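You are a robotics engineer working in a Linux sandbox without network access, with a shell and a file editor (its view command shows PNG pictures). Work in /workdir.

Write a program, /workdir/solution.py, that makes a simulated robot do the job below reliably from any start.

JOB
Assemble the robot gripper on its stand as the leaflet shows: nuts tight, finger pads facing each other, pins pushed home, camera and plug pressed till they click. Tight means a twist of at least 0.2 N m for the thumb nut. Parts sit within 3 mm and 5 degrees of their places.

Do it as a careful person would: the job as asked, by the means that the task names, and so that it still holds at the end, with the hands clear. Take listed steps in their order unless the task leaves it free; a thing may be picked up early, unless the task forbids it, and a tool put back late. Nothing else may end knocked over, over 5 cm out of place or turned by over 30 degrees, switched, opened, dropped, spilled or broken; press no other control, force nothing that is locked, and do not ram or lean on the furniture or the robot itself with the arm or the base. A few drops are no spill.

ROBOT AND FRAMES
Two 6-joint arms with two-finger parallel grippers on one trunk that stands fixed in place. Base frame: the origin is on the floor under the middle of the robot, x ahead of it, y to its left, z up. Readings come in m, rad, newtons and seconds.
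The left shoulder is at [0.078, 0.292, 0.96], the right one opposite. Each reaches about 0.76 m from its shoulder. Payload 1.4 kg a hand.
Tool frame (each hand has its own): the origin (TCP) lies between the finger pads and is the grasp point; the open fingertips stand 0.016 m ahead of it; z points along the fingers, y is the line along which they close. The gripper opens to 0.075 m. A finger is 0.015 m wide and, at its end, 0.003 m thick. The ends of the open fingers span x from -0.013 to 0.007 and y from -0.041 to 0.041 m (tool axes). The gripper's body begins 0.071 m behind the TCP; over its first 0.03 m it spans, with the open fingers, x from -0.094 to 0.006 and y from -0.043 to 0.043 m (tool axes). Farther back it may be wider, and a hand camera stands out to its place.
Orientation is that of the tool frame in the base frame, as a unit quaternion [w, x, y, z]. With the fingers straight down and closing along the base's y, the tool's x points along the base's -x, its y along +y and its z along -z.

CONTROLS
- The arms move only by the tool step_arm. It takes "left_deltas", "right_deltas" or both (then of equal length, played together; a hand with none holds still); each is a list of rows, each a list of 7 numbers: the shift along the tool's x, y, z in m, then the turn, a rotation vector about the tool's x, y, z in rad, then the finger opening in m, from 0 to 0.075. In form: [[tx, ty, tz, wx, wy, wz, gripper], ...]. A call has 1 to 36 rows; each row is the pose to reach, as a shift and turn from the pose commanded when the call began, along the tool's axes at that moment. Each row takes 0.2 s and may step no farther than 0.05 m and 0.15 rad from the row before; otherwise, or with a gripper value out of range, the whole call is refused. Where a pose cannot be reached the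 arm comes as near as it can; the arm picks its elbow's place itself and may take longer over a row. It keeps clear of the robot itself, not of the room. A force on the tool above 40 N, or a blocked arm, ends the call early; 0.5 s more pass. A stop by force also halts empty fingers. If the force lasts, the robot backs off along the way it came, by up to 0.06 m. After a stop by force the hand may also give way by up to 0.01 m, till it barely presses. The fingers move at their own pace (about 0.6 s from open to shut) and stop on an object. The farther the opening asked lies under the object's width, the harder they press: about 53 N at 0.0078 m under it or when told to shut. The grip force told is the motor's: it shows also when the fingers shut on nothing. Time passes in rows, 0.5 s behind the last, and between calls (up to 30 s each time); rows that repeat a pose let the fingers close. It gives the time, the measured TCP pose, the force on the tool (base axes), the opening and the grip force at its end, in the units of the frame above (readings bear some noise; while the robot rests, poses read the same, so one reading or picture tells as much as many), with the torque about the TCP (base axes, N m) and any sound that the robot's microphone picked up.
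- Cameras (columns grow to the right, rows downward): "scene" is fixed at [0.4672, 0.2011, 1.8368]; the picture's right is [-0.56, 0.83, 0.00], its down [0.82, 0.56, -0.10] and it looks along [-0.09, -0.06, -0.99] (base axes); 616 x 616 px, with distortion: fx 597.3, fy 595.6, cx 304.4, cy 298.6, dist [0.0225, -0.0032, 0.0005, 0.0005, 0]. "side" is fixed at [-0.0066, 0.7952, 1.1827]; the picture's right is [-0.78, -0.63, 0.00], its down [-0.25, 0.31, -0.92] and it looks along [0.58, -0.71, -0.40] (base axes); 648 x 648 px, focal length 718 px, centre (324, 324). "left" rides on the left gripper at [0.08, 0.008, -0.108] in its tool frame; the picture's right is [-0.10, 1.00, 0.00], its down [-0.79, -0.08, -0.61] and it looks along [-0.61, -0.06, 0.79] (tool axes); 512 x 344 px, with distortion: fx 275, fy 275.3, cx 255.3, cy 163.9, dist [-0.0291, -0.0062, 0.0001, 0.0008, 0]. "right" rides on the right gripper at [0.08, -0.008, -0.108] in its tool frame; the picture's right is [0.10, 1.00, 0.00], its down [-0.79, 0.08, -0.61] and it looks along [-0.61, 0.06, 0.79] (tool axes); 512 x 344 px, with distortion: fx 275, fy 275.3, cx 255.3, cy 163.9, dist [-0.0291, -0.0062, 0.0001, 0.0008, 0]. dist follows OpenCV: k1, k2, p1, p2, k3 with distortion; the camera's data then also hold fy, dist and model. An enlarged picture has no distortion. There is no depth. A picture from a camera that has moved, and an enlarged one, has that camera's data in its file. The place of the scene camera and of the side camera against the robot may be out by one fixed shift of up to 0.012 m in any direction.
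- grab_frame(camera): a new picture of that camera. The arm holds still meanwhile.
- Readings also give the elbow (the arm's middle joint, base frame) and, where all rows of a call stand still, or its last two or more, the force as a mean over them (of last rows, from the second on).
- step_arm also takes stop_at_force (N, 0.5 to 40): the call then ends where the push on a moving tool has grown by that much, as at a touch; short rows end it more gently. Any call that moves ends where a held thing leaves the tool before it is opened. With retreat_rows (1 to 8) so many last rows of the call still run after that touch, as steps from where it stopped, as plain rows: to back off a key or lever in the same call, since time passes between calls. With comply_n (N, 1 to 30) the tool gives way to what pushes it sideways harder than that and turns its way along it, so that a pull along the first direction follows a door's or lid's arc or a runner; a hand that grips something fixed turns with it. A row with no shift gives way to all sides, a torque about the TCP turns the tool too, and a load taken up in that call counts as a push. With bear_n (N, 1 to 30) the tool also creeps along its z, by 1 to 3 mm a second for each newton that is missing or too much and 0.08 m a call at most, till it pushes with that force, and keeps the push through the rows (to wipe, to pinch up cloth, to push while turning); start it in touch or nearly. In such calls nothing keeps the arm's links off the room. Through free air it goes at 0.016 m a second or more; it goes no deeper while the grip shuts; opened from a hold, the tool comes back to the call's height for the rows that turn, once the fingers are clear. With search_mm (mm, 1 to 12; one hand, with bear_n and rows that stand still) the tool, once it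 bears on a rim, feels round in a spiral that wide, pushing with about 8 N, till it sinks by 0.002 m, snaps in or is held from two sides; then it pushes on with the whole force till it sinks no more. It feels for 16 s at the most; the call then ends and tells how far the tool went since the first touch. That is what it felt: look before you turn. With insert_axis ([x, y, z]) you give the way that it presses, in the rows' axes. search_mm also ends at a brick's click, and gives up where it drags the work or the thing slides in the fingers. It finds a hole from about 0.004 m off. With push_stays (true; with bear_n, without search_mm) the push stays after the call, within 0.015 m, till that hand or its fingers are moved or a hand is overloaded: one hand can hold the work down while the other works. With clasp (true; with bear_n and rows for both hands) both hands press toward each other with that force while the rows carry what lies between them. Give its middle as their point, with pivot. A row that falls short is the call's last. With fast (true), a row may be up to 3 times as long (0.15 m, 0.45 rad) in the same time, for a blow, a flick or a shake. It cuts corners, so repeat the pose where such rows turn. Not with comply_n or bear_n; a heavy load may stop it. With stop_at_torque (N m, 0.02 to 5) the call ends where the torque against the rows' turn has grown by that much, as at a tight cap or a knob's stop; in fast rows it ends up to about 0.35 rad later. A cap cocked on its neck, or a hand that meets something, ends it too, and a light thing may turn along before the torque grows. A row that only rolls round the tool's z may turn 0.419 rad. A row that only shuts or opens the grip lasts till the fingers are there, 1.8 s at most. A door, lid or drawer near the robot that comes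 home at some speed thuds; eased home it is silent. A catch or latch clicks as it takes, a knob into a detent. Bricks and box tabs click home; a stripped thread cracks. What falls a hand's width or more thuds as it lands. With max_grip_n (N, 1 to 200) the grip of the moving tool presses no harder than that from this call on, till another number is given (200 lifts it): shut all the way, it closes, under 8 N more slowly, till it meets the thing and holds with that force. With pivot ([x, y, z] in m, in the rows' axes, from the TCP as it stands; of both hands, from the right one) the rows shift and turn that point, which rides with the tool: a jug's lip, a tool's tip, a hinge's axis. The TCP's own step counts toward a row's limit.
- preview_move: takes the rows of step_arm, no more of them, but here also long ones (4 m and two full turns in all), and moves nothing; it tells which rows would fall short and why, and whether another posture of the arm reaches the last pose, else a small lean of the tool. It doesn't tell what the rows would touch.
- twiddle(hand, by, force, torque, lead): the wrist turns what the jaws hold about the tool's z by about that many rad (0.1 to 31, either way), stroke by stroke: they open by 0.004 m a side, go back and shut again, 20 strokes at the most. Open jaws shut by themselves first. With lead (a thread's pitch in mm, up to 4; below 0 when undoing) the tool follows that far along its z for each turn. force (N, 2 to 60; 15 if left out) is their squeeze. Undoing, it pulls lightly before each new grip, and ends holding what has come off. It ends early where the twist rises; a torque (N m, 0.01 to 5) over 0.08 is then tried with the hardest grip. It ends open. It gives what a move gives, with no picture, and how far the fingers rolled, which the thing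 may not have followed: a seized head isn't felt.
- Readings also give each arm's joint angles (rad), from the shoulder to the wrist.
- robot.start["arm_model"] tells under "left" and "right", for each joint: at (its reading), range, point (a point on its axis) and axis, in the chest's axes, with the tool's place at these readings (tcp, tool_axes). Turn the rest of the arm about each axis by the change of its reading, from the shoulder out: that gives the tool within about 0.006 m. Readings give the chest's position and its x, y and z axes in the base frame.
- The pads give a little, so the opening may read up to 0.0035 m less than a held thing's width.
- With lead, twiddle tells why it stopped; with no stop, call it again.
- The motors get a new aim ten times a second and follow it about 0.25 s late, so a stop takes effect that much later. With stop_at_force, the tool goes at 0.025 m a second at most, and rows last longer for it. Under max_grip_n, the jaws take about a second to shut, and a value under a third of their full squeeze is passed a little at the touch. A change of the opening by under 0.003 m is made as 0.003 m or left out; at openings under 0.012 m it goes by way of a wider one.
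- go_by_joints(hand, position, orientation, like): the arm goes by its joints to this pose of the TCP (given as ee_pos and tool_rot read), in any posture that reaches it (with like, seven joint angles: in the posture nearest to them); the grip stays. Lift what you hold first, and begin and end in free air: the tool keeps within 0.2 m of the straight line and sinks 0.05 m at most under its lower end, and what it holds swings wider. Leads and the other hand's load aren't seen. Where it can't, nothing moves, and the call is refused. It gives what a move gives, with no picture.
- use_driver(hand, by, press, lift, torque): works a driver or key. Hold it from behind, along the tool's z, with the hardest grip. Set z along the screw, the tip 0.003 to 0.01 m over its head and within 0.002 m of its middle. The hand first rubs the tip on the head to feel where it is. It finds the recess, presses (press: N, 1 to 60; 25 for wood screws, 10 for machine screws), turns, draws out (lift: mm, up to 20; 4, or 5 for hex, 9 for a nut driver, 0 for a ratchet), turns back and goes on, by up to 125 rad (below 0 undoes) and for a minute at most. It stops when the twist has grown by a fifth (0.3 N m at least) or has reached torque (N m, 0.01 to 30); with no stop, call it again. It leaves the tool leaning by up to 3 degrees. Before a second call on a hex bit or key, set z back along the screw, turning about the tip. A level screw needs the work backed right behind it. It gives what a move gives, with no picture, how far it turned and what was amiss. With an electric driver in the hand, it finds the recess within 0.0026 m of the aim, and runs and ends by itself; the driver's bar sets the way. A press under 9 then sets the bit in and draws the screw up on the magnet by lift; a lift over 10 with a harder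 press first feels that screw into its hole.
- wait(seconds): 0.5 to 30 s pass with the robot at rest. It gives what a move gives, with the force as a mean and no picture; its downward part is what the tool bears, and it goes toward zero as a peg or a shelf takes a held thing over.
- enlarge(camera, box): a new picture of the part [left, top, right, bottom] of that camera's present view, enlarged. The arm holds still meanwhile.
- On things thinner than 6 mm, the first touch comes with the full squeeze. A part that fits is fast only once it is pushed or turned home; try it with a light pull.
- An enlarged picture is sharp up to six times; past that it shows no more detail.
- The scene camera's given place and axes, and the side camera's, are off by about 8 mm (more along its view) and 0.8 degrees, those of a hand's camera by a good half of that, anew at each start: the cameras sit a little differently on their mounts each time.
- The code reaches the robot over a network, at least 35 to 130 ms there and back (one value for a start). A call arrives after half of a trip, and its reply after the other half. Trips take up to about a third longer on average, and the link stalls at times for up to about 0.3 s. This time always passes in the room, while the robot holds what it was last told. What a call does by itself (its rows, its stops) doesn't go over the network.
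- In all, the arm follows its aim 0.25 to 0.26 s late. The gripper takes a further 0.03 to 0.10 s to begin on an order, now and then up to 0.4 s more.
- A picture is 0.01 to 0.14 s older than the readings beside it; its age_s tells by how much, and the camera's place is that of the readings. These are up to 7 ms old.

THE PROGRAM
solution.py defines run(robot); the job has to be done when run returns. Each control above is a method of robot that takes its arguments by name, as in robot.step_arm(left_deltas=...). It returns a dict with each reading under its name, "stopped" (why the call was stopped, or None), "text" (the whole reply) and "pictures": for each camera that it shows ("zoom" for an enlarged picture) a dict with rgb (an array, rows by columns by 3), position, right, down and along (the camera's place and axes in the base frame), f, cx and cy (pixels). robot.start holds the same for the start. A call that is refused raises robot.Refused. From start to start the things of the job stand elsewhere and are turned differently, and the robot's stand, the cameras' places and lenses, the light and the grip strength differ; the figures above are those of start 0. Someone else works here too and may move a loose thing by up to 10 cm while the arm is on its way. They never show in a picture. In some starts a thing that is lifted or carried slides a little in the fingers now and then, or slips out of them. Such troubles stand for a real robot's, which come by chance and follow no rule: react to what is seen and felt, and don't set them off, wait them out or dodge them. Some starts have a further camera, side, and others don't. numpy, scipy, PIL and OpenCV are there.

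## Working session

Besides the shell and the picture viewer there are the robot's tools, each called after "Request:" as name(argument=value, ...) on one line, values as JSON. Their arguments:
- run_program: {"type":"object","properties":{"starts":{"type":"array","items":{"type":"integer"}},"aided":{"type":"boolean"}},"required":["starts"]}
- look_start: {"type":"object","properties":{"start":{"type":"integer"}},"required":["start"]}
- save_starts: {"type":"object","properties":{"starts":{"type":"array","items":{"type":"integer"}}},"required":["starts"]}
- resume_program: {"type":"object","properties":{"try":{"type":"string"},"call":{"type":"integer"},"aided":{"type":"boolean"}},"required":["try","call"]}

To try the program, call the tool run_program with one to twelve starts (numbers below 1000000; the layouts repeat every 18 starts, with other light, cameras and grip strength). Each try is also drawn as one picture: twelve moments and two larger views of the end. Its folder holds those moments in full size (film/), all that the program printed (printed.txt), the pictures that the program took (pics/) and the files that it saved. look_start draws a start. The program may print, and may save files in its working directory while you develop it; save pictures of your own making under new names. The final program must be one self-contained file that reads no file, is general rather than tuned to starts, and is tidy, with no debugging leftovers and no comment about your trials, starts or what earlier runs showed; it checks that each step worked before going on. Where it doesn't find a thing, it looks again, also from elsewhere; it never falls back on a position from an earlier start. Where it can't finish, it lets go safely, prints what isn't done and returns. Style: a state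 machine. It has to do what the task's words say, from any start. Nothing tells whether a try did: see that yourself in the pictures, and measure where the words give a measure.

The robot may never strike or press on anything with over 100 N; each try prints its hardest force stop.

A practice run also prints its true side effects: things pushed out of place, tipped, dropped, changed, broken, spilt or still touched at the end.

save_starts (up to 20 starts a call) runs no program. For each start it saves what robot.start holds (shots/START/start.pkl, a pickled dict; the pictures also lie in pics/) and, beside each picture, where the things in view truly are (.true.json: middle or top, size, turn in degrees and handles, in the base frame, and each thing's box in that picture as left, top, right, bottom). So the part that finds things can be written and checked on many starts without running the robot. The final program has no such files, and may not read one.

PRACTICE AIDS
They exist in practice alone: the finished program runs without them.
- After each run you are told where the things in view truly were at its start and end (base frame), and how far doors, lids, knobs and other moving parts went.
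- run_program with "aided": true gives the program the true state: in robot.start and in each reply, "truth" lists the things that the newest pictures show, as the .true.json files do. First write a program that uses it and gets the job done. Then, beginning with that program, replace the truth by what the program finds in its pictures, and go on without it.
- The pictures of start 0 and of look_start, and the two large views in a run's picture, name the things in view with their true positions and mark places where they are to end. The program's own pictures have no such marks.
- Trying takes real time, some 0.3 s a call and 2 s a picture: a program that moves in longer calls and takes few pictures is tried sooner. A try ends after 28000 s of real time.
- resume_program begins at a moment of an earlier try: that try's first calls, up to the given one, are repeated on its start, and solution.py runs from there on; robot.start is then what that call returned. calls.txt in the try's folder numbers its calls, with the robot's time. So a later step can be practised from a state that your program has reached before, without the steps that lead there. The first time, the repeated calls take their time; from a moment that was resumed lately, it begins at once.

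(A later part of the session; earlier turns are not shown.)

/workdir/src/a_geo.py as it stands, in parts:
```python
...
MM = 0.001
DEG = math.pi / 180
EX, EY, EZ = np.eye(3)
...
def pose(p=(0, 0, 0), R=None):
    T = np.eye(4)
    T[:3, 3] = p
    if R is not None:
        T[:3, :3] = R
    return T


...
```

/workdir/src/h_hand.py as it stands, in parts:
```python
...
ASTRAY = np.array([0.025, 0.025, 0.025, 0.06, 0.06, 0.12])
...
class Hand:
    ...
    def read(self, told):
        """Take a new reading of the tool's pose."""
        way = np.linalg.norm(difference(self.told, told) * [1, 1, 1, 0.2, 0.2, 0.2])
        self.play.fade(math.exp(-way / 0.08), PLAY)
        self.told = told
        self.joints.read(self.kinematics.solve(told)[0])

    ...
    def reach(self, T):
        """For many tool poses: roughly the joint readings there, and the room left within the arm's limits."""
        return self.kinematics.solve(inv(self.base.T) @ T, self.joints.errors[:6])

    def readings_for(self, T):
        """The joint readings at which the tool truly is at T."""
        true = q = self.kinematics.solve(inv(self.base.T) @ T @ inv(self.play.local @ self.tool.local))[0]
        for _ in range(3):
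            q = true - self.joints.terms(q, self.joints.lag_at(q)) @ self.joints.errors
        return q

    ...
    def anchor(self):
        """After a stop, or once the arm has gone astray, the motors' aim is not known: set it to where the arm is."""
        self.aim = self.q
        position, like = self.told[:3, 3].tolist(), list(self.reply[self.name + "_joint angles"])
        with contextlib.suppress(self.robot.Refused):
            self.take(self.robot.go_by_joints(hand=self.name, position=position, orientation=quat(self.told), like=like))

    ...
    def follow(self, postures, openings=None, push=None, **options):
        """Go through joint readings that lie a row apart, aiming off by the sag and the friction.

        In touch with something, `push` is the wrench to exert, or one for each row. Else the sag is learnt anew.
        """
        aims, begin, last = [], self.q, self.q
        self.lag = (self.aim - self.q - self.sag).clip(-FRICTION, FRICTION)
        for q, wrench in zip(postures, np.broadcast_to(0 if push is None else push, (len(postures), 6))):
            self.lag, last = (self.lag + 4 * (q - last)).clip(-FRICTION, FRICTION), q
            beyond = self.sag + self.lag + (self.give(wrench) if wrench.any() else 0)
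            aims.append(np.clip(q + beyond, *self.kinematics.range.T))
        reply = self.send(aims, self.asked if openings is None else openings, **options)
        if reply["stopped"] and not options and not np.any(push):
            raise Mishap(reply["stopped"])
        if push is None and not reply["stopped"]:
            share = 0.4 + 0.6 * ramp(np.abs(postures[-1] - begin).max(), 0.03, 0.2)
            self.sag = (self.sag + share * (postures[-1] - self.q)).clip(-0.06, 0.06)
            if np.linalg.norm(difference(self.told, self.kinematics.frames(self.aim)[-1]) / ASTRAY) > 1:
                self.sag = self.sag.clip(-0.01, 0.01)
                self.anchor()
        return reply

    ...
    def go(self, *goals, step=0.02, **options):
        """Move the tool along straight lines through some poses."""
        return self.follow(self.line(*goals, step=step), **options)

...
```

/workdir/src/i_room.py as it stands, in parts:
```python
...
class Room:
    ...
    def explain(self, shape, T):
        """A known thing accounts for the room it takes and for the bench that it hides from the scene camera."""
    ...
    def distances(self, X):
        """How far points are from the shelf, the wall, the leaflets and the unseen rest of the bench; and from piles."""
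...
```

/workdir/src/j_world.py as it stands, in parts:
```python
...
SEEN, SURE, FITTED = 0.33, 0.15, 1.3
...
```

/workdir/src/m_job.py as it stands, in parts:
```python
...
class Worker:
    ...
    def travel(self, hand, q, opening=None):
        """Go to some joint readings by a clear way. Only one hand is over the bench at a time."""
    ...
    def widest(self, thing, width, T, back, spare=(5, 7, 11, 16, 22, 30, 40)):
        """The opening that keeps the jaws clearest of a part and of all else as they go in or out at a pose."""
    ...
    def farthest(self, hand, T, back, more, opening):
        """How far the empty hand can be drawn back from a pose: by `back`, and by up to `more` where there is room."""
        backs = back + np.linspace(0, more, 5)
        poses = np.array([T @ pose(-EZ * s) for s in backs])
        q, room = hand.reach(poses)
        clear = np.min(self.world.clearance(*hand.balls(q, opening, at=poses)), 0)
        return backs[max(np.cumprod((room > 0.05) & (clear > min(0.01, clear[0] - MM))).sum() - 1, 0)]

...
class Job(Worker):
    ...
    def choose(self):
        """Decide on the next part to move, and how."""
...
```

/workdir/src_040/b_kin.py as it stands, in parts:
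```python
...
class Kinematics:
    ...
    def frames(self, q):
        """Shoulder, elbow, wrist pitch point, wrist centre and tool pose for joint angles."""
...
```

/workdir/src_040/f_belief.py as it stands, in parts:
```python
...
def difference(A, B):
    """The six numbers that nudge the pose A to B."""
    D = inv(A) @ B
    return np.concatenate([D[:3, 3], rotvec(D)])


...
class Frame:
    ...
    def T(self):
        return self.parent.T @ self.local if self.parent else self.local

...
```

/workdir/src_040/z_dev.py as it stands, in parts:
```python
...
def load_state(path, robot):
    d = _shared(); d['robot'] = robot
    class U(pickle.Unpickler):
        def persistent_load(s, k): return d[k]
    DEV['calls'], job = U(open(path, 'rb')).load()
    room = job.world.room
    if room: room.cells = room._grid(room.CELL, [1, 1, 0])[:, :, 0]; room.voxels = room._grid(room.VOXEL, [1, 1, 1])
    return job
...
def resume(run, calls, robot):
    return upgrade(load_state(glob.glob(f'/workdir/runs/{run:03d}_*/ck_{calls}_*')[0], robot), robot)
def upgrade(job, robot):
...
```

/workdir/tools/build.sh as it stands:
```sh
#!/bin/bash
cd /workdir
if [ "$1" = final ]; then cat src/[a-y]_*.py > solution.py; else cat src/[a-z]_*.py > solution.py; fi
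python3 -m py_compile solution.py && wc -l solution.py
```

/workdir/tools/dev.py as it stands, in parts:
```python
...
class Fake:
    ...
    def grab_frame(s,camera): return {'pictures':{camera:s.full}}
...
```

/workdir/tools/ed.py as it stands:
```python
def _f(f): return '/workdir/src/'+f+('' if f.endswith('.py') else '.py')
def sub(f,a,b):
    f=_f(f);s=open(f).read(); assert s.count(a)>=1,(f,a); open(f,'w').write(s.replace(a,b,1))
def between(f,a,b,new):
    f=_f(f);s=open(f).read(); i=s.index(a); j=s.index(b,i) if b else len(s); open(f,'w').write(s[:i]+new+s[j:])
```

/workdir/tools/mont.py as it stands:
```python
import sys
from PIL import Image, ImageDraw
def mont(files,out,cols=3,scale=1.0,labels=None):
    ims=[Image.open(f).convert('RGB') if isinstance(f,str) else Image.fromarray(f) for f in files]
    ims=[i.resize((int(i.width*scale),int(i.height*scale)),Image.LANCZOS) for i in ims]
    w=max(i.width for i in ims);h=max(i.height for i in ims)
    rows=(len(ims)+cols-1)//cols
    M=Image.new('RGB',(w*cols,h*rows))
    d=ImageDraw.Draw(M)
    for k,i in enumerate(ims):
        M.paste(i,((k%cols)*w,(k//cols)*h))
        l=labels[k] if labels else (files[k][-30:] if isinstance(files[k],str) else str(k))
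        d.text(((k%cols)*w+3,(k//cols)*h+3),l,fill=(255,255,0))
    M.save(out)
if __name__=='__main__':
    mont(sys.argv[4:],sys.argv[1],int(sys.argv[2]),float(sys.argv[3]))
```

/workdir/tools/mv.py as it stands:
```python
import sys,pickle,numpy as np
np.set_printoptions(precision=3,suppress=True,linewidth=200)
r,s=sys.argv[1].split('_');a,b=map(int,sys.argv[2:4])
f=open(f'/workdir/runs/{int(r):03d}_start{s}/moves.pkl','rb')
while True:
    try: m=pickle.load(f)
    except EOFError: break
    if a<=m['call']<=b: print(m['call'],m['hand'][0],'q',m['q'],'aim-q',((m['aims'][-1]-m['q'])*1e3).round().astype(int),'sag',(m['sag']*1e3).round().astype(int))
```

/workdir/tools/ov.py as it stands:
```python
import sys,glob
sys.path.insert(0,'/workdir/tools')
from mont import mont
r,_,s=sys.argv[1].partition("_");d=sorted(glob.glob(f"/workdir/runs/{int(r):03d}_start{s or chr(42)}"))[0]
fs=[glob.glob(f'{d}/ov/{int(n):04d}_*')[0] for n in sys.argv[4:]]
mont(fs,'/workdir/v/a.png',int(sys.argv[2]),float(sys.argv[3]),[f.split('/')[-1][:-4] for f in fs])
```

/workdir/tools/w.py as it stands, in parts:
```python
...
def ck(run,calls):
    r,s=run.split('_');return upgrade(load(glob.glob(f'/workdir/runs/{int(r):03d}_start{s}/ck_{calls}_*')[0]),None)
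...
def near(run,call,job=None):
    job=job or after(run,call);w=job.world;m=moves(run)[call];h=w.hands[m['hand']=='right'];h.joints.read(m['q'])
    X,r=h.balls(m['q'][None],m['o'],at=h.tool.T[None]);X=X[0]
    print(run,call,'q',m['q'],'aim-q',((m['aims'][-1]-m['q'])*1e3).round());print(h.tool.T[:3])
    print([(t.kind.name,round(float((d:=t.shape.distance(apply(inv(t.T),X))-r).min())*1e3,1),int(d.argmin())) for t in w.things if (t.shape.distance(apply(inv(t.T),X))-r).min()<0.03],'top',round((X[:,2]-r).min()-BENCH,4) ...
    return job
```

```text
truly, at the start (base frame, m): spacer plate middle [0.405, 0.116, 0.726], turned -174.0 degrees; camera bracket middle [0.394, -0.278, 0.725], turned -112.0 degrees; gripper body middle [0.471, 0.242, 0.753], turned 71.0 degrees; padded finger middle [0.398, 0.26, 0.754], turned -16.0 degrees; lock pin middle [0.423, -0.16, 0.727], turned -95.0 degrees; padded finger middle [0.579, 0.06, 0.754], turned -37.0 degrees; lock pin middle [0.536, -0.155, 0.727], turned -122.0 degrees; thumb nut middle [0.564, -0.092, 0.733], turned 50.0 degrees; thumb nut middle [0.375, -0.101, 0.733], turned 129.0 degrees; wrist camera middle [0.619, 0.257, 0.736], turned -167.0 degrees; link plug middle [0.338, -0.029, 0.727], turned 28.0 degrees; shock cradle middle [0.39, -0.405, 0.74], turned -90.0 degrees; battery middle [0.5, -0.393, 0.749], turned -90.0 degrees; pop shield middle [0.5, -0.459, 0.812], turned -90.0 degrees; stem middle [0.38, -0.485, 0.744], turned -90.0 degrees; leaflet middle [0.671, -0.031, 0.867], turned -89.0 degrees
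truly, at the end (base frame, m): spacer plate middle [0.485, -0.04, 0.768], turned -90.0 degrees; camera bracket middle [0.458, -0.04, 0.779], turned -90.0 degrees; gripper body middle [0.485, -0.04, 0.817], turned -90.0 degrees; padded finger middle [0.485, -0.056, 0.864], turned 90.0 degrees; lock pin middle [0.474, -0.023, 0.84], turned -90.0 degrees; padded finger middle [0.485, -0.024, 0.864], turned -90.0 degrees; lock pin middle [0.473, -0.057, 0.84], turned -90.0 degrees; thumb nut middle [0.485, 0.017, 0.805], turned -123.0 degrees; thumb nut middle [0.485, -0.097, 0.805], turned -167.0 degrees; wrist camera middle [0.429, -0.04, 0.795], turned -90.0 degrees; link plug middle [0.429, -0.056, 0.818], turned -146.0 degrees; water bottle middle [0.48, 0.55, 0.95], turned -90.0 degrees; shock cradle middle [0.39, -0.405, 0.74], turned -90.0 degrees; stem middle [0.38, -0.485, 0.744], turned -90.0 degrees; pop shield middle [0.5, -0.459, 0.812], turned -90.0 degrees; battery middle [0.5, -0.393, 0.749], turned -90.0 degrees
The spacer plate is in its seat.
The camera bracket is in its seat.
Mishap in enter: something holds the hand back
Mishap in enter: something holds the hand back
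Mishap in enter: something holds the hand back
Mishap in enter: something holds the hand back
Mishap in enter: something holds the hand back
Mishap in enter: something holds the hand back
Mishap in enter: something holds the hand back
Mishap in enter: something holds the hand back
Mishap in enter: something holds the hand back
Mishap in enter: something holds the hand back
Mishap in enter: something holds the hand back
Mishap in enter: something holds the hand back
Mishap in enter: something holds the hand back
Mishap in enter: something holds the hand back
Mishap in enter: something holds the hand back
Mishap in enter: something holds the hand back
Mishap in enter: something holds the hand back
Mishap in enter: something holds the hand back
Mishap in enter: something holds the hand back
Mishap in enter: something holds the hand back
Mishap in enter: something holds the hand back
Mishap in enter: something holds the hand back
Mishap in enter: something holds the hand back
Mishap in enter: something holds the hand back
Mishap in enter: something holds the hand back
Mishap in enter: something holds the hand back
Mishap in enter: something holds the hand back
Mishap in enter: something holds the hand back
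Mishap in enter: something holds the hand back
Mishap in enter: something holds the hand back
Mishap in enter: something holds the hand back
Mishap in enter: something holds the hand back
The gripper body is in its seat.
The thumb nut is in its seat.
The thumb nut is in its seat.
The padded finger is in its seat.
The padded finger is in its seat.
The lock pin is in its seat.
The lock pin is in its seat.
The wrist camera is in its seat.
The link plug is in its seat.

start 92: the program ran to its end; ended at 1361 s after 1336 calls; force stops 0; side effects: none; picture: runs/041_start92/film.png
truly, at the start (base frame, m): spacer plate middle [0.364, 0.095, 0.726], turned 73.0 degrees; camera bracket middle [0.386, -0.244, 0.725], turned -86.0 degrees; gripper body middle [0.457, 0.095, 0.753], turned -85.0 degrees; padded finger middle [0.556, -0.079, 0.754], turned 114.0 degrees; lock pin middle [0.492, -0.224, 0.727], turned -93.0 degrees; padded finger middle [0.404, 0.221, 0.754], turned 11.0 degrees; lock pin middle [0.518, -0.277, 0.727], turned -71.0 degrees; thumb nut middle [0.348, -0.073, 0.733], turned 34.0 degrees; thumb nut middle [0.366, -0.139, 0.733], turned 160.0 degrees; wrist camera middle [0.41, -0.045, 0.736], turned -174.0 degrees; link plug middle [0.41, -0.389, 0.727], turned -44.0 degrees; shock cradle middle [0.39, -0.455, 0.74], turned -90.0 degrees; battery middle [0.5, -0.443, 0.749], turned -90.0 degrees; pop shield middle [0.5, -0.509, 0.812], turned -90.0 degrees; stem middle [0.38, -0.535, 0.744], turned -90.0 degrees; leaflet middle [0.658, -0.198, 0.867], turned -91.0 degrees
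truly, at the end (base frame, m): spacer plate middle [0.485, -0.09, 0.768], turned 90.0 degrees; camera bracket middle [0.458, -0.09, 0.779], turned -90.0 degrees; gripper body middle [0.485, -0.09, 0.817], turned 90.0 degrees; padded finger middle [0.485, -0.105, 0.864], turned 90.0 degrees; lock pin middle [0.474, -0.107, 0.84], turned -90.0 degrees; padded finger middle [0.485, -0.074, 0.864], turned -90.0 degrees; lock pin middle [0.474, -0.073, 0.84], turned -90.0 degrees; thumb nut middle [0.485, -0.147, 0.805], turned 149.0 degrees; thumb nut middle [0.485, -0.033, 0.805], turned 111.0 degrees; wrist camera middle [0.429, -0.09, 0.795], turned -90.0 degrees; link plug middle [0.429, -0.105, 0.818], turned 134.0 degrees; shock cradle middle [0.386, -0.46, 0.74], turned -91.0 degrees; stem middle [0.38, -0.535, 0.744], turned -90.0 degrees; pop shield middle [0.508, -0.518, 0.813], turned -90.0 degrees; battery middle [0.5, -0.443, 0.749], turned -90.0 degrees
The spacer plate is in its seat.
The camera bracket is in its seat.
Mishap in enter: something holds the hand back
Mishap in enter: something holds the hand back
Mishap in enter: something holds the hand back
Mishap in enter: something holds the hand back
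Mishap in enter: something holds the hand back
The gripper body is in its seat.
The thumb nut is in its seat.
The thumb nut is in its seat.
The padded finger is in its seat.
The padded finger is in its seat.
The lock pin is in its seat.
The lock pin is in its seat.
The wrist camera is in its seat.
Mishap in take: stopped in row 13 (right hand): the arm was blocked (forearm on something outside); the commanded pose is now the measured one
Mishap in take: something holds the hand back
The link plug is in its seat.

start 95: the program ran to its end; ended at 1309 s after 1233 calls; force stops 0; side effects: none; picture: runs/041_start95/film.png
truly, at the start (base frame, m): spacer plate middle [0.358, 0.192, 0.726], turned -88.0 degrees; camera bracket middle [0.412, -0.131, 0.725], turned 88.0 degrees; gripper body middle [0.432, 0.344, 0.753], turned -88.0 degrees; padded finger middle [0.397, 0.104, 0.729], turned 124.0 degrees; lock pin middle [0.418, -0.029, 0.727], turned -108.0 degrees; padded finger middle [0.563, 0.144, 0.754], turned 80.0 degrees; lock pin middle [0.549, 0.018, 0.727], turned -108.0 degrees; thumb nut middle [0.406, 0.041, 0.733], turned -100.0 degrees; thumb nut middle [0.546, 0.078, 0.733], turned -144.0 degrees; wrist camera middle [0.439, 0.23, 0.736], turned 156.0 degrees; link plug middle [0.542, -0.168, 0.727], turned -158.0 degrees; stem middle [0.38, -0.335, 0.744], turned -90.0 degrees; pop shield middle [0.5, -0.309, 0.812], turned -90.0 degrees; cast foot middle [0.458, -0.44, 0.735], turned -90.0 degrees; shock cradle middle [0.39, -0.255, 0.74], turned -90.0 degrees; microphone body middle [0.385, -0.645, 0.755], turned -90.0 degrees
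truly, at the end (base frame, m): spacer plate middle [0.485, 0.11, 0.768], turned -90.0 degrees; camera bracket middle [0.458, 0.11, 0.779], turned -90.0 degrees; gripper body middle [0.485, 0.11, 0.817], turned 90.0 degrees; padded finger middle [0.485, 0.125, 0.864], turned -90.0 degrees; lock pin middle [0.474, 0.127, 0.84], turned -90.0 degrees; padded finger middle [0.485, 0.094, 0.864], turned 90.0 degrees; lock pin middle [0.474, 0.093, 0.84], turned -90.0 degrees; thumb nut middle [0.485, 0.167, 0.805], turned 48.0 degrees; thumb nut middle [0.485, 0.053, 0.805], turned -72.0 degrees; wrist camera middle [0.429, 0.11, 0.795], turned -90.0 degrees; link plug middle [0.429, 0.095, 0.818], turned -116.0 degrees; stem middle [0.38, -0.335, 0.744], turned -90.0 degrees; shock cradle middle [0.39, -0.255, 0.74], turned -90.0 degrees; microphone body middle [0.385, -0.645, 0.755], turned -90.0 degrees; pop shield middle [0.5, -0.309, 0.812], turned -90.0 degrees; cast foot middle [0.458, -0.44, 0.735], turned -90.0 degrees
The spacer plate is in its seat.
Mishap in bring: the camera bracket has shifted in the jaws
The camera bracket is in its seat.
Mishap in bring: the gripper body has shifted in the jaws
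The gripper body is in its seat.
The thumb nut is in its seat.
The thumb nut is in its seat.
The padded finger is in its seat.
The padded finger is in its seat.
The lock pin is in its seat.
The lock pin is in its seat.
The wrist camera is in its seat.
The link plug is in its seat.

start 99: the program ran to its end; ended at 2282 s after 2204 calls; force stops 0; side effects: none; picture: runs/041_start99/film.png
truly, at the start (base frame, m): spacer plate middle [0.56, 0.106, 0.726], turned -131.0 degrees; camera bracket middle [0.303, -0.209, 0.725], turned 47.0 degrees; gripper body middle [0.612, 0.041, 0.753], turned -134.0 degrees; padded finger middle [0.448, -0.028, 0.754], turned 76.0 degrees; lock pin middle [0.432, -0.256, 0.727], turned -155.0 degrees; padded finger middle [0.517, -0.153, 0.76], turned 45.0 degrees; lock pin middle [0.409, -0.171, 0.727], turned -150.0 degrees; thumb nut middle [0.402, -0.053, 0.733], turned -106.0 degrees; thumb nut middle [0.559, -0.076, 0.733], turned 96.0 degrees; wrist camera middle [0.721, 0.109, 0.736], turned 55.0 degrees; link plug middle [0.465, -0.226, 0.727], turned -70.0 degrees; pop shield middle [0.206, -0.431, 0.812], turned -135.0 degrees; shock cradle middle [0.166, -0.315, 0.74], turned -135.0 degrees; battery middle [0.252, -0.384, 0.749], turned -135.0 degrees; leaflet middle [0.614, -0.254, 0.867], turned -137.0 degrees
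truly, at the end (base frame, m): spacer plate middle [0.492, -0.124, 0.768], turned 45.0 degrees; camera bracket middle [0.473, -0.105, 0.779], turned -135.0 degrees; gripper body middle [0.492, -0.124, 0.817], turned -135.0 degrees; padded finger middle [0.503, -0.113, 0.864], turned -135.0 degrees; lock pin middle [0.496, -0.103, 0.84], turned -135.0 degrees; padded finger middle [0.481, -0.135, 0.864], turned 45.0 degrees; lock pin middle [0.471, -0.127, 0.84], turned -135.0 degrees; thumb nut middle [0.532, -0.083, 0.805], turned -58.0 degrees; thumb nut middle [0.451, -0.164, 0.805], turned 141.0 degrees; wrist camera middle [0.452, -0.084, 0.795], turned -135.0 degrees; link plug middle [0.442, -0.095, 0.818], turned 74.0 degrees; pop shield middle [0.206, -0.431, 0.812], turned -135.0 degrees; battery middle [0.252, -0.384, 0.749], turned -135.0 degrees; shock cradle middle [0.166, -0.315, 0.74], turned -135.0 degrees; leaflet middle [0.232, -0.642, 0.867], turned -135.0 degrees; cast foot middle [0.084, -0.494, 0.735], turned -135.0 degrees
The spacer plate is in its seat.
The camera bracket is in its seat.
Mishap in enter: something holds the hand back
Mishap in enter: something holds the hand back
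Mishap in enter: something holds the hand back
Mishap in enter: something holds the hand back
Mishap in enter: something holds the hand back
Mishap in enter: something holds the hand back
Mishap in enter: something holds the hand back
Mishap in enter: something holds the hand back
Mishap in enter: something holds the hand back
Mishap in enter: something holds the hand back
Mishap in enter: something holds the hand back
Mishap in enter: something holds the hand back
Mishap in enter: something holds the hand back
Mishap in enter: something holds the hand back
Mishap in enter: something holds the hand back
Mishap in enter: something holds the hand back
Mishap in enter: something holds the hand back
Mishap in enter: something holds the hand back
Mishap in enter: something holds the hand back
Mishap in enter: something holds the hand back
Mishap in enter: something holds the hand back
Mishap in enter: something holds the hand back
Mishap in enter: something holds the hand back
Mishap in enter: something holds the hand back
Mishap in enter: something holds the hand back
Mishap in enter: something holds the hand back
Mishap in enter: something holds the hand back
Mishap in enter: something holds the hand back
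Mishap in enter: something holds the hand back
Mishap in enter: something holds the hand back
The gripper body is in its seat.
The thumb nut is in its seat.
The thumb nut is in its seat.
The padded finger is in its seat.
The padded finger is in its seat.
The lock pin is in its seat.
The lock pin is in its seat.
The wrist camera is in its seat.
The link plug is in its seat.

start 107: the program ran to its end; ended at 1948 s after 1981 calls; force stops 0; side effects: none; picture: runs/041_start107/film.png
truly, at the start (base frame, m): spacer plate middle [0.55, 0.144, 0.726], turned -131.0 degrees; camera bracket middle [0.291, -0.183, 0.725], turned -136.0 degrees; gripper body middle [0.563, -0.009, 0.753], turned 33.0 degrees; padded finger middle [0.63, 0.082, 0.754], turned -121.0 degrees; lock pin middle [0.412, -0.155, 0.727], turned -145.0 degrees; padded finger middle [0.394, -0.076, 0.754], turned 29.0 degrees; lock pin middle [0.392, -0.229, 0.727], turned -133.0 degrees; thumb nut middle [0.482, 0.06, 0.733], turned 139.0 degrees; thumb nut middle [0.599, -0.125, 0.733], turned -115.0 degrees; wrist camera middle [0.435, 0.001, 0.736], turned -8.0 degrees; link plug middle [0.471, -0.226, 0.727], turned 15.0 degrees; shock cradle middle [0.166, -0.315, 0.74], turned -135.0 degrees; pop shield middle [0.206, -0.431, 0.812], turned -135.0 degrees; battery middle [0.252, -0.384, 0.749], turned -135.0 degrees; stem middle [0.103, -0.364, 0.744], turned -135.0 degrees; leaflet middle [0.621, -0.254, 0.867], turned -135.0 degrees
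truly, at the end (base frame, m): spacer plate middle [0.491, -0.124, 0.768], turned -135.0 degrees; camera bracket middle [0.472, -0.105, 0.779], turned -135.0 degrees; gripper body middle [0.492, -0.124, 0.817], turned 45.0 degrees; padded finger middle [0.503, -0.113, 0.864], turned -135.0 degrees; lock pin middle [0.471, -0.127, 0.84], turned -135.0 degrees; padded finger middle [0.481, -0.135, 0.864], turned 45.0 degrees; lock pin middle [0.496, -0.103, 0.84], turned -135.0 degrees; thumb nut middle [0.532, -0.083, 0.805], turned 47.0 degrees; thumb nut middle [0.451, -0.164, 0.805], turned -136.0 degrees; wrist camera middle [0.452, -0.084, 0.795], turned -135.0 degrees; link plug middle [0.441, -0.095, 0.818], turned 131.0 degrees; pop shield middle [0.206, -0.431, 0.812], turned -135.0 degrees; stem middle [0.103, -0.364, 0.744], turned -135.0 degrees; leaflet middle [0.232, -0.642, 0.867], turned -135.0 degrees; battery middle [0.252, -0.384, 0.749], turned -135.0 degrees; shock cradle middle [0.166, -0.315, 0.74], turned -135.0 degrees
The spacer plate is in its seat.
The camera bracket is in its seat.
Mishap in enter: something holds the hand back
Mishap in enter: something holds the hand back
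Mishap in enter: something holds the hand back
Mishap in enter: something holds the hand back
Mishap in enter: something holds the hand back
Mishap in enter: something holds the hand back
Mishap in enter: something holds the hand back
Mishap in enter: something holds the hand back
Mishap in enter: something holds the hand back
Mishap in enter: something holds the hand back
Mishap in enter: something holds the hand back
Mishap in enter: something holds the hand back
Mishap in enter: something holds the hand back
Mishap in enter: something holds the hand back
Mishap in enter: something holds the hand back
Mishap in enter: something holds the hand back
Mishap in enter: something holds the hand back
Mishap in enter: something holds the hand back
Mishap in enter: something holds the hand back
Mishap in enter: something holds the hand back
Mishap in enter: something holds the hand back
Mishap in enter: something holds the hand back
Mishap in enter: something holds the hand back
Mishap in enter: something holds the hand back
Mishap in enter: something holds the hand back
Mishap in enter: something holds the hand back
Mishap in enter: something holds the hand back
Mishap in enter: something holds the hand back
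Mishap in enter: something holds the hand back
Mishap in enter: something holds the hand back
The gripper body is in its seat.
The thumb nut is in its seat.
The thumb nut is in its seat.
The padded finger is in its seat.
The padded finger is in its seat.
The lock pin is in its seat.
The lock pin is in its seat.
The wrist camera is in its seat.
The link plug is in its seat.
```

```bash
cd /workdir; export OMP_NUM_THREADS=1; python3 - <<'E'
exec(open('/workdir/tools/ed.py').read())
sub('h_hand','''            if np.linalg.norm(difference(self.told, self.kinematics.frames(self.aim)[-1]) / ASTRAY) > 1:''','''            if not self.held and np.linalg.norm(difference(self.told, self.kinematics.frames(self.aim)[-1]) / ASTRAY) > 1:''')
sub('h_hand','''once the arm has gone astray''','''once the empty hand is far off it''')
E
python3 tools/mv.py 40_81 440 482 | cut -c1-130 | head -24; grep -E "^\[(44[4-9]|45[0-2])\|" runs/040_start81/log.txt | grep -v fit# | cut -c1-150; ls runs/041_start98 runs/041_start98/film; ls runs/041_start98/pics | wc -l
```

```text
441 l q [ 0.397  1.104  1.136  0.178  1.298 -0.301] aim-q [  1 -12   5  -5   1   2] sag [ 0 -2 -1  0  0  0]
443 l q [ 0.396  1.105  1.135  0.181  1.297 -0.301] aim-q [  2 -15   4  -7   4   2] sag [-1 -3  0 -1  0  0]
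444 l q [ 0.396  1.105  1.134  0.181  1.297 -0.301] aim-q [  3 -17   9  -9   4   0] sag [ 0 -5  1 -2  0  0]
445 l q [ 0.397  1.101  1.137  0.177  1.299 -0.303] aim-q [  2 -14   8  -6   3  -1] sag [ 0 -7  3 -3  0  0]
446 l q [ 0.397  1.099  1.144  0.172  1.3   -0.299] aim-q [  2 -12   0  -1   2  -4] sag [ 0 -7  4 -3  0  0]
447 l q [ 0.393  1.065  1.143  0.292  1.305 -0.308] aim-q [ -1 -46 -18 -36  -5   5] sag [ 0 -7  4 -3  0  0]
449 l q [0.785 0.894 1.136 0.38  1.53  0.004] aim-q [  0 -16 -28 -42   1   0] sag [  1 -26  -7 -24  -3   5]
452 l q [ 0.772  0.914  1.128  0.335  1.534 -0.008] aim-q [ -2 -21 -25 -50   1  -2] sag [ -2 -23 -31 -39  -3  -3]
455 l q [ 0.782  0.914  1.13   0.334  1.538 -0.002] aim-q [  4 -34 -20 -44   0   3] sag [ -1 -26 -27 -43  -3  -1]
456 l q [ 0.783  0.91   1.142  0.317  1.537 -0.001] aim-q [  4 -36 -28 -37  -5   3] sag [  0 -28 -25 -45  -3  -1]
457 l q [ 0.785  0.909  1.144  0.32   1.534 -0.   ] aim-q [  3 -35 -38 -29  -3   2] sag [  1 -28 -27 -40  -3   0]
458 l q [ 0.785  0.909  1.134  0.335  1.536 -0.002] aim-q [  3 -33 -32 -41   2   3] sag [  1 -28 -30 -37  -2   0]
460 l q [ 0.78   0.911  1.13   0.339  1.533 -0.004] aim-q [  1 -23 -28 -47   3   3] sag [  1 -28 -30 -40  -2   0]
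461 l q [0.786 0.912 1.128 0.33  1.543 0.002] aim-q [ -2 -32 -18 -49  -3   2] sag [  2 -29 -28 -44   0   1]
462 l q [ 0.781  0.921  1.129  0.323  1.536 -0.003] aim-q [ -4 -27  -7 -57  -6   0] sag [ -1 -30 -25 -45  -3   0]
463 l q [0.779 0.925 1.14  0.316 1.531 0.001] aim-q [ -2 -24  -5 -13  -1   1] sag [ -1 -30 -25 -45  -3   0]
464 l q [ 0.782  0.921  1.145  0.31   1.534 -0.001] aim-q [  2 -31 -13 -48   3  -3] sag [ -1 -30 -25 -45  -3   0]
465 l q [ 0.779  0.911  1.142  0.319  1.534 -0.002] aim-q [ -3 -39 -28 -36  -5  -2] sag [ -1 -30 -25 -45  -3   0]
466 l q [ 0.778  0.911  1.139  0.325  1.536 -0.003] aim-q [ -2 -39 -31 -37  -1  -1] sag [ -1 -30 -27 -41  -2   0]
467 l q [0.784 0.913 1.146 0.309 1.539 0.003] aim-q [ -2 -22 -23 -41  -7   0] sag [ -1 -31 -27 -41  -3   1]
468 l q [0.782 0.929 1.143 0.312 1.533 0.001] aim-q [ -3 -16  -7  -1  -4  -4] sag [ -1 -31 -27 -41  -3   1]
469 l q [0.782 0.927 1.147 0.304 1.534 0.002] aim-q [ -1 -36 -12 -47   2  -5] sag [ -1 -31 -27 -41  -3   1]
470 l q [ 0.783  0.946  1.154  0.278  1.536 -0.   ] aim-q [  3 -22  -1 -50   1  -2] sag [ -1 -31 -27 -41  -3   1]
471 l q [ 0.786  0.945  1.16   0.275  1.536 -0.001] aim-q [ 0 -9  9 -5  1 -2] sag [ -1 -31 -27 -41  -3   1]
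[444|644]    mv l 1 [ 0.5 -0.2 -0.2 -0.   0.1  0.1 75. ]  F [0.8, -0.5, -1.5] M [0.01, -0.02, 0.0] o 74.9 0.0  
[445|644]    mv l 1 [-0.6  0.  -0.4 -0.  -0.1  0.2 75. ]  F [2.7, -0.8, -1.1] M [0.01, 0.04, -0.01] o 74.9 0.1  
[446|646]    mv l 3 [-0.3  0.2 -0.1 -0.  -0.   0.   0. ]  F [-2.67, 1.2, -0.23] M [-0.04, -0.01, -0.01] o 57.8 52.2  
[447|648]    mv l 5 [-24.1   4.4 -27.1  -0.2  -0.1  -0.4   0. ]  F [-0.8, 0.6, -4.6] M [-0.02, -0.08, -0.04] o 57.8 52.0  
[447|648] STATE carry
[448|649] examine gripper body 0.64 sur 0 0.64 [-0. -0.  0.  0. -0. -0.]
[448|649] STATE bring
[448|649] route 4 0.4
[449|652]    mv l 11 [ -84.2 -210.6  -27.4    2.4   -2.1   -1.1    0. ]  F [0.9, -0.4, -2.6] M [0.06, 0.09, -0.02] o 57.8 51.8  
[450|653] examine gripper body 0.71 sur 0 0.71 [-0. -0. -0. -0. -0.  0.]
[451|654] STATE enter
[452|655]    mv l 2 [-7.8 10.9  6.4 -0.9 -2.5  0.3  0. ]  F [5.1, -5.8, -4.8] M [0.02, 0.1, -0.09] o 57.8 52.0  
runs/041_start98:
calls.txt
film
film.png
pics
printed.txt
solution.py

runs/041_start98/film:
00_0s.png
01_38s.png
02_85s.png
03_125s.png
04_224s.png
05_341s.png
06_534s.png
07_697s.png
08_868s.png
09_1017s.png
10_1134s.png
11_1284s.png
1660
```

View /workdir/runs/041_start98/film.png

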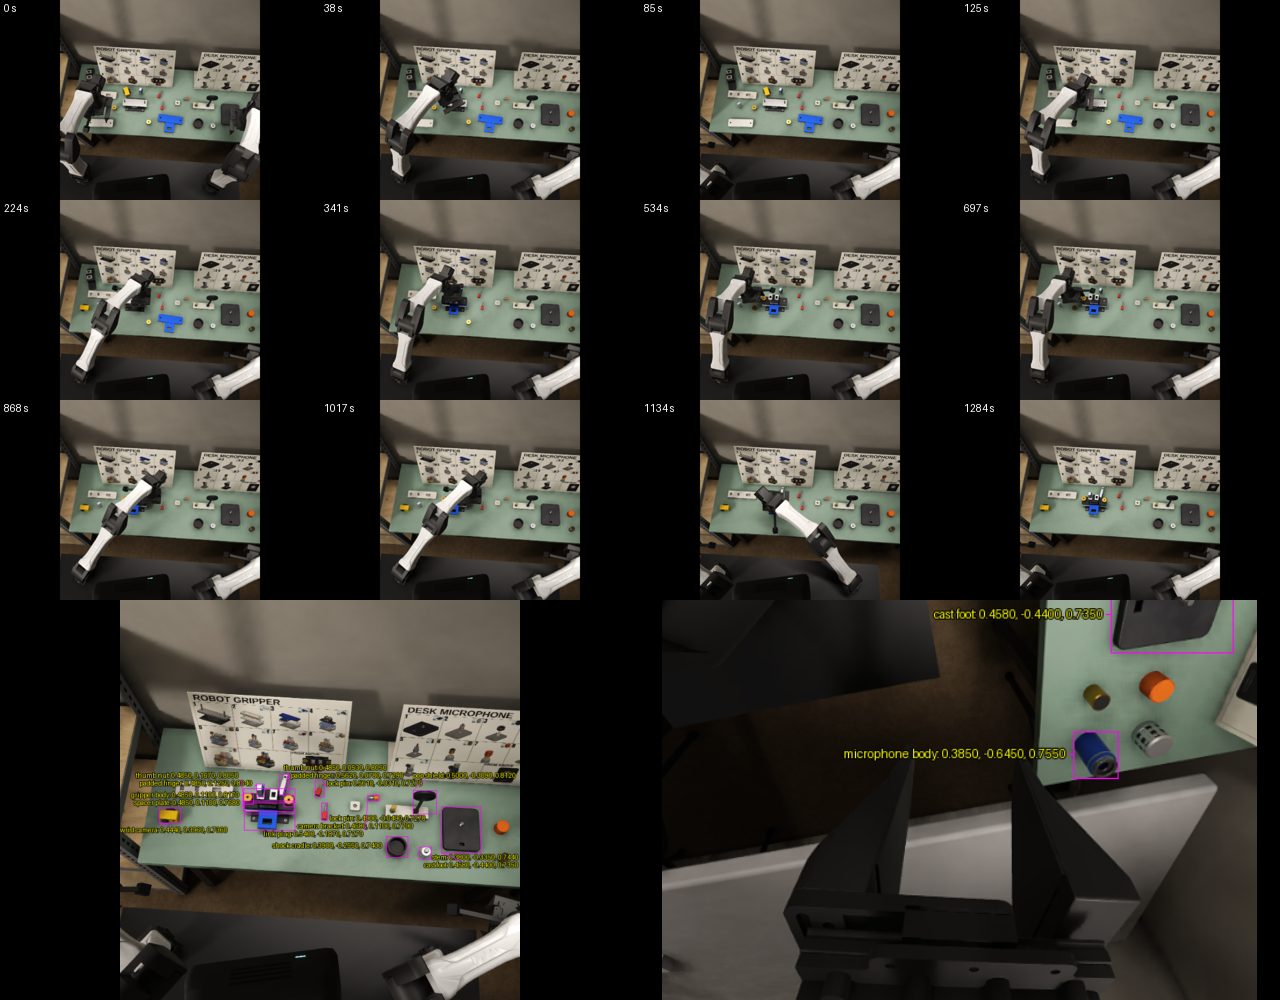

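```bash
cd /workdir; export OMP_NUM_THREADS=1; cat > /tmp/a.py <<'E'
exec(open('/workdir/tools/w.py').read())
job=ck('40_80',698);w=job.world
[w.room.explain(t.shape,t.T) for t in w.things if t.trust>SURE]
near('40_80',707,job)
for t in w.things: print(t.kind.name,t.middle,t.fitted)
r=w.room
print('leaflet foot v',r.cells[...,1][r.leaflet].min(), r.T[:3,3])
for y in (0.0,0.08,0.16):
  print([round(float(r.distances(np.array([[0.6,y,z]]))[0][0]+0.6),3) for z in (0.72,0.8,0.9,1.0)])
E
python3 /tmp/a.py; ls runs/040_start80/pics | grep -E "^(70[7-9]|71[0-6])" ; grep -o '"leaflet[^}]*' runs/040_start80/pics/*.true.json 2>/dev/null | head -2; ls shots | head -30
```

```text
40_80 707 q [0.346 1.123 0.665 1.207 1.582 1.8  ] aim-q [ -4.  24. -35.  41.   2.  -1.]
[[-0.161 -0.986  0.034  0.557]
 [-0.987  0.16  -0.007  0.08 ]
 [ 0.001 -0.035 -0.999  0.831]]
[('gripper body', 29.5, 144), ('padded finger', 18.6, 616), ('padded finger', 28.3, 3)] top 0.096 9 [0.03, 0.141] 0.123
stand [0.478 0.109 0.762] True
camera bracket [0.451 0.109 0.78 ] True
gripper body [0.478 0.109 0.818] True
spacer plate [0.478 0.109 0.768] True
tray [0.527 0.309 0.726] False
wrist camera [0.336 0.15  0.736] False
lock pin [ 0.481 -0.051  0.727] False
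lock pin [ 0.554 -0.032  0.727] False
thumb nut [0.478 0.166 0.805] True
thumb nut [0.477 0.052 0.805] True
holder [ 0.502 -0.137  0.726] False
link plug [ 0.531 -0.189  0.727] False
padded finger [0.478 0.124 0.865] True
padded finger [0.552 0.08  0.754] False
leaflet foot v 0.125 [0.478 0.109 0.72 ]
[0.602, 0.622, 0.646, 0.672]
[0.602, 0.622, 0.648, 0.672]
[0.604, 0.624, 0.648, 0.674]
707_zoom.json
707_zoom.png
708_zoom.json
708_zoom.png
709_scene.json
709_scene.png
710_zoom.json
710_zoom.png
711_zoom.json
711_zoom.png
712_zoom.json
712_zoom.png
714_left.json
714_left.png
715_zoom.json
715_zoom.png
716_zoom.json
716_zoom.png
0
1
10
11
12
13
14
15
16
17
2
3
4
5
6
7
8
9
```

```bash
cd /workdir; export OMP_NUM_THREADS=1; ls runs/040_start80/pics | grep -E "^(71[0-9]|72[0-9]|73[0-9])" | grep png | tr '\n' ' '; ls runs/040_start80/ov | grep -E "_(709|71[0-6])_"; python3 tools/ov.py 40_80 4 0.7 297 298 299 300 301 302
```

```text
710_zoom.png 711_zoom.png 712_zoom.png 714_left.png 715_zoom.png 716_zoom.png 717_zoom.png 719_zoom.png 721_zoom.png 723_zoom.png 726_zoom.png 728_zoom.png 729_zoom.png 731_zoom.png 732_zoom.png 733_zoom.png 0297_709_left_jaws.jpg
0298_710_left_stand0.jpg
0299_710_left_plate3.jpg
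0300_712_left_finger13.jpg
0301_714_left_finger13.jpg
0302_716_left_finger13.jpg
```

View /workdir/v/a.png

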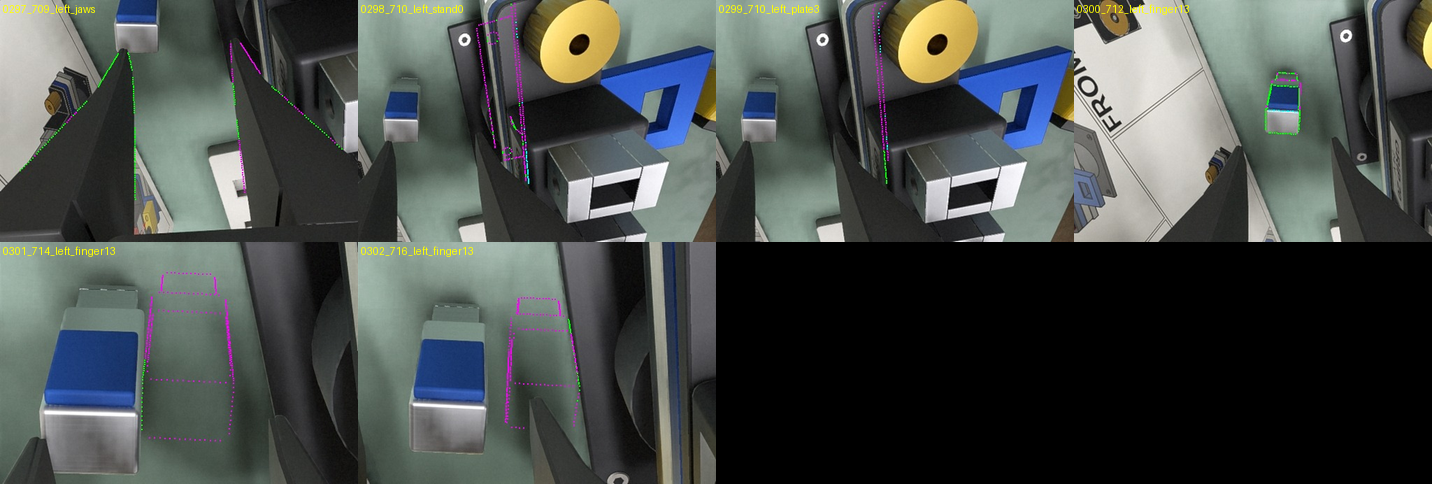

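```bash
cd /workdir; export OMP_NUM_THREADS=1; tools/build.sh; cat > exp.py <<'E'
job=resume(40,698,robot) if False else upgrade(load_state('/workdir/runs/040_start80/ck_698_choose.pkl',robot),robot)
w=job.world
st=job.choose()
plan,hand,thing=job.plan,job.plan.hand,job.plan.thing
def behind(back): return thing.T @ plan.skew @ plan.grasp @ pose(-EZ * back)
def show(tag):
    log(tag,'q',hand.q,'aim',hand.aim,'joints',hand.reply['left_joint angles']); log(hand.reply['text'])
    robot.grab_frame(camera='left'); robot.grab_frame(camera='scene')
    if 'side' in robot.start['pictures']: robot.grab_frame(camera='side')
op=job.widest(thing, plan.width, behind(0), plan.back)
log('back',plan.back,job.farthest(hand, behind(0), plan.back, 0.05, op),'err',hand.joints.errors[:6]/DEG, hand.reach(np.array([behind(0),behind(0.03),behind(0.06)])))
job.travel(hand, hand.readings_for(behind(job.farthest(hand, behind(0), plan.back, 0.05, op))), op)
show('A')
hand.go(behind(plan.back-5*MM)); show('B')
hand.go(behind(0.02)); show('C')
E
grep -n "^698\|^699" runs/040_start80/calls.txt
```

```text
2925 solution.py
698:698 859.9 s enlarge
699:699 860.0 s enlarge
```

Request:
resume_program(try="runs/040_start80", call=698)

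```text
start 80: the program ran to its end; ended at 871 s after 17 calls; force stops 0; side effects: none; picture: runs/042_start80/film.png
truly, at the start (base frame, m): spacer plate middle [0.362, 0.295, 0.726], turned 92.0 degrees; camera bracket middle [0.383, -0.097, 0.725], turned -95.0 degrees; gripper body middle [0.634, 0.391, 0.753], turned 14.0 degrees; padded finger middle [0.461, 0.31, 0.754], turned 50.0 degrees; lock pin middle [0.561, -0.03, 0.727], turned -109.0 degrees; padded finger middle [0.559, 0.082, 0.754], turned -107.0 degrees; lock pin middle [0.49, -0.049, 0.727], turned -95.0 degrees; thumb nut middle [0.381, 0.024, 0.733], turned 177.0 degrees; thumb nut middle [0.454, 0.227, 0.733], turned 86.0 degrees; wrist camera middle [0.558, 0.165, 0.736], turned -156.0 degrees; link plug middle [0.54, -0.187, 0.727], turned -83.0 degrees; shock cradle middle [0.39, -0.255, 0.74], turned -90.0 degrees; battery middle [0.5, -0.243, 0.749], turned -90.0 degrees; pop shield middle [0.5, -0.309, 0.812], turned -90.0 degrees; stem middle [0.38, -0.335, 0.744], turned -90.0 degrees; leaflet middle [0.669, 0.11, 0.867], turned -90.0 degrees
truly, at the end (base frame, m): spacer plate middle [0.485, 0.11, 0.768], turned 90.0 degrees; camera bracket middle [0.458, 0.11, 0.779], turned -90.0 degrees; gripper body middle [0.485, 0.11, 0.817], turned -90.0 degrees; padded finger middle [0.485, 0.125, 0.864], turned -90.0 degrees; lock pin middle [0.561, -0.03, 0.727], turned -109.0 degrees; padded finger middle [0.559, 0.082, 0.754], turned -107.0 degrees; lock pin middle [0.49, -0.049, 0.727], turned -95.0 degrees; thumb nut middle [0.485, 0.167, 0.805], turned 9.0 degrees; thumb nut middle [0.485, 0.053, 0.805], turned -128.0 degrees; wrist camera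 middle [0.344, 0.15, 0.736], turned -30.0 degrees; link plug middle [0.54, -0.187, 0.727], turned -83.0 degrees; leaflet middle [0.669, 0.11, 0.867], turned -90.0 degrees; battery middle [0.5, -0.243, 0.749], turned -90.0 degrees; stem middle [0.38, -0.335, 0.744], turned -90.0 degrees; shock cradle middle [0.39, -0.255, 0.74], turned -90.0 degrees; pop shield middle [0.5, -0.309, 0.812], turned -90.0 degrees
```

```bash
cd /workdir; grep -v "fit#" runs/042_start80/log.txt | cut -c1-330 | grep -v "^right_\|^chest" | tail -48; ls runs/042_start80/pics | grep png | tail -12
```

```text
[705|889] cand scene 
[706|890] PLAN padded finger left 5.0 True take [ 0.006  0.001 -1.   ] leave [-0.002 -0.001 -1.   ] [0.478 0.092 0.831]
[706|890] back 0.0314 0.043899999999999995 err [ 0.024  0.849  0.168  5.524 -0.978 -2.244] (array([[0.346, 1.165, 0.771, 1.095, 1.578, 1.799],
       [0.345, 1.143, 0.694, 1.193, 1.578, 1.799],
       [0.345, 1.15 , 0.563, 1.318, 1.578, 1.798]]), array([0.141, 0.102, 0.036]))
[706|891] route 4 1.5
[707|894]    mv l 29 [ -25.    66.8  119.3  -17.1    0.2 -169.9   40. ]  F [4.3, -1.7, 0.0] M [-0.02, 0.02, -0.06] o 40.0 0.0  
[707|894] A q [0.348 1.12  0.678 1.211 1.579 1.799] aim [0.342 1.147 0.63  1.248 1.584 1.798] joints [0.347, 1.119, 0.0, 0.682, 1.208, 1.578, 1.799]
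[707|894] time: 869.1
left_ee_pos: [0.5643, 0.073, 0.8408]
left_tool_rot: [0.035, -0.662, 0.746, -0.056]
left_wrist_force: [4.3, -1.7, 0.0]
left_wrist_torque: [-0.02, 0.02, -0.06]
left_opening: 0.04
left_grasp_force: 0.0
left_joint angles: [0.347, 1.119, 0.0, 0.682, 1.208, 1.578, 1.799]
left_elbow: [0.302, 0.2119, 1.0748]
left joints allow a turn about the tool's z of: [0.175, -0.175]
[710|897]    mv l 1 [-2.6  4.6 19.  -1.1 -0.3 -0.1 40. ]  F [-5.0, 2.2, 0.6] M [-0.09, -0.05, 0.03] o 40.0 0.0  
[710|897] B q [0.343 1.155 0.687 1.205 1.581 1.8  ] aim [0.339 1.165 0.669 1.212 1.584 1.797] joints [0.342, 1.157, 0.0, 0.684, 1.208, 1.581, 1.798]
[710|897] time: 870.0
left_ee_pos: [0.5608, 0.0778, 0.82]
left_tool_rot: [0.027, -0.665, 0.745, -0.039]
left_wrist_force: [-5.0, 2.2, 0.6]
left_wrist_torque: [-0.09, -0.05, 0.03]
left_opening: 0.04
left_grasp_force: 0.0
left_joint angles: [0.342, 1.157, 0.0, 0.684, 1.208, 1.581, 1.798]
left_elbow: [0.3069, 0.2119, 1.0661]
left joints allow a turn about the tool's z of: [0.175, -0.175]
[713|898]    mv l 1 [ 7.5 -1.7 -2.4  1.2  0.8  0.7 40. ]  F [3.6, -2.4, 0.1] M [0.0, 0.05, -0.02] o 40.0 0.0  
[713|898] C q [0.347 1.146 0.72  1.17  1.577 1.796] aim [0.349 1.147 0.698 1.177 1.576 1.794] joints [0.347, 1.147, 0.0, 0.719, 1.171, 1.578, 1.798]
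[713|898] time: 870.9
left_ee_pos: [0.5607, 0.0744, 0.8168]
left_tool_rot: [0.028, -0.662, 0.748, -0.045]
left_wrist_force: [3.6, -2.4, 0.1]
left_wrist_torque: [0.0, 0.05, -0.02]
left_opening: 0.04
left_grasp_force: 0.0
left_joint angles: [0.347, 1.147, 0.0, 0.719, 1.171, 1.578, 1.798]
left_elbow: [0.3051, 0.2109, 1.069]
left joints allow a turn about the tool's z of: [0.349, -0.175]
753_zoom.png
754_scene.png
755_zoom.png
756_zoom.png
757_zoom.png
758_zoom.png
760_left.png
761_scene.png
763_left.png
764_scene.png
766_left.png
767_scene.png
```

```bash
cd /workdir; python3 - <<'E'
import cv2,numpy as np
p='runs/042_start80/pics/'
a=np.hstack([cv2.imread(p+f'{n}_left.png') for n in (760,763,766)])
s=cv2.imread(p+'767_scene.png');s=cv2.resize(s[150:450,150:450],None,fx=2.2,fy=2.2,interpolation=cv2.INTER_CUBIC)
import glob
f=sorted(glob.glob('runs/042_start80/film/*'))[-1];b=cv2.imread(f);print(b.shape)
b=cv2.resize(b,(660,660))
row=np.zeros((660,a.shape[1],3),np.uint8);row[:,:660]=s;row[:,660:1320]=b
cv2.imwrite('v/a.png',np.vstack([a,row]))
E
```

```text
(400, 640, 3)
```

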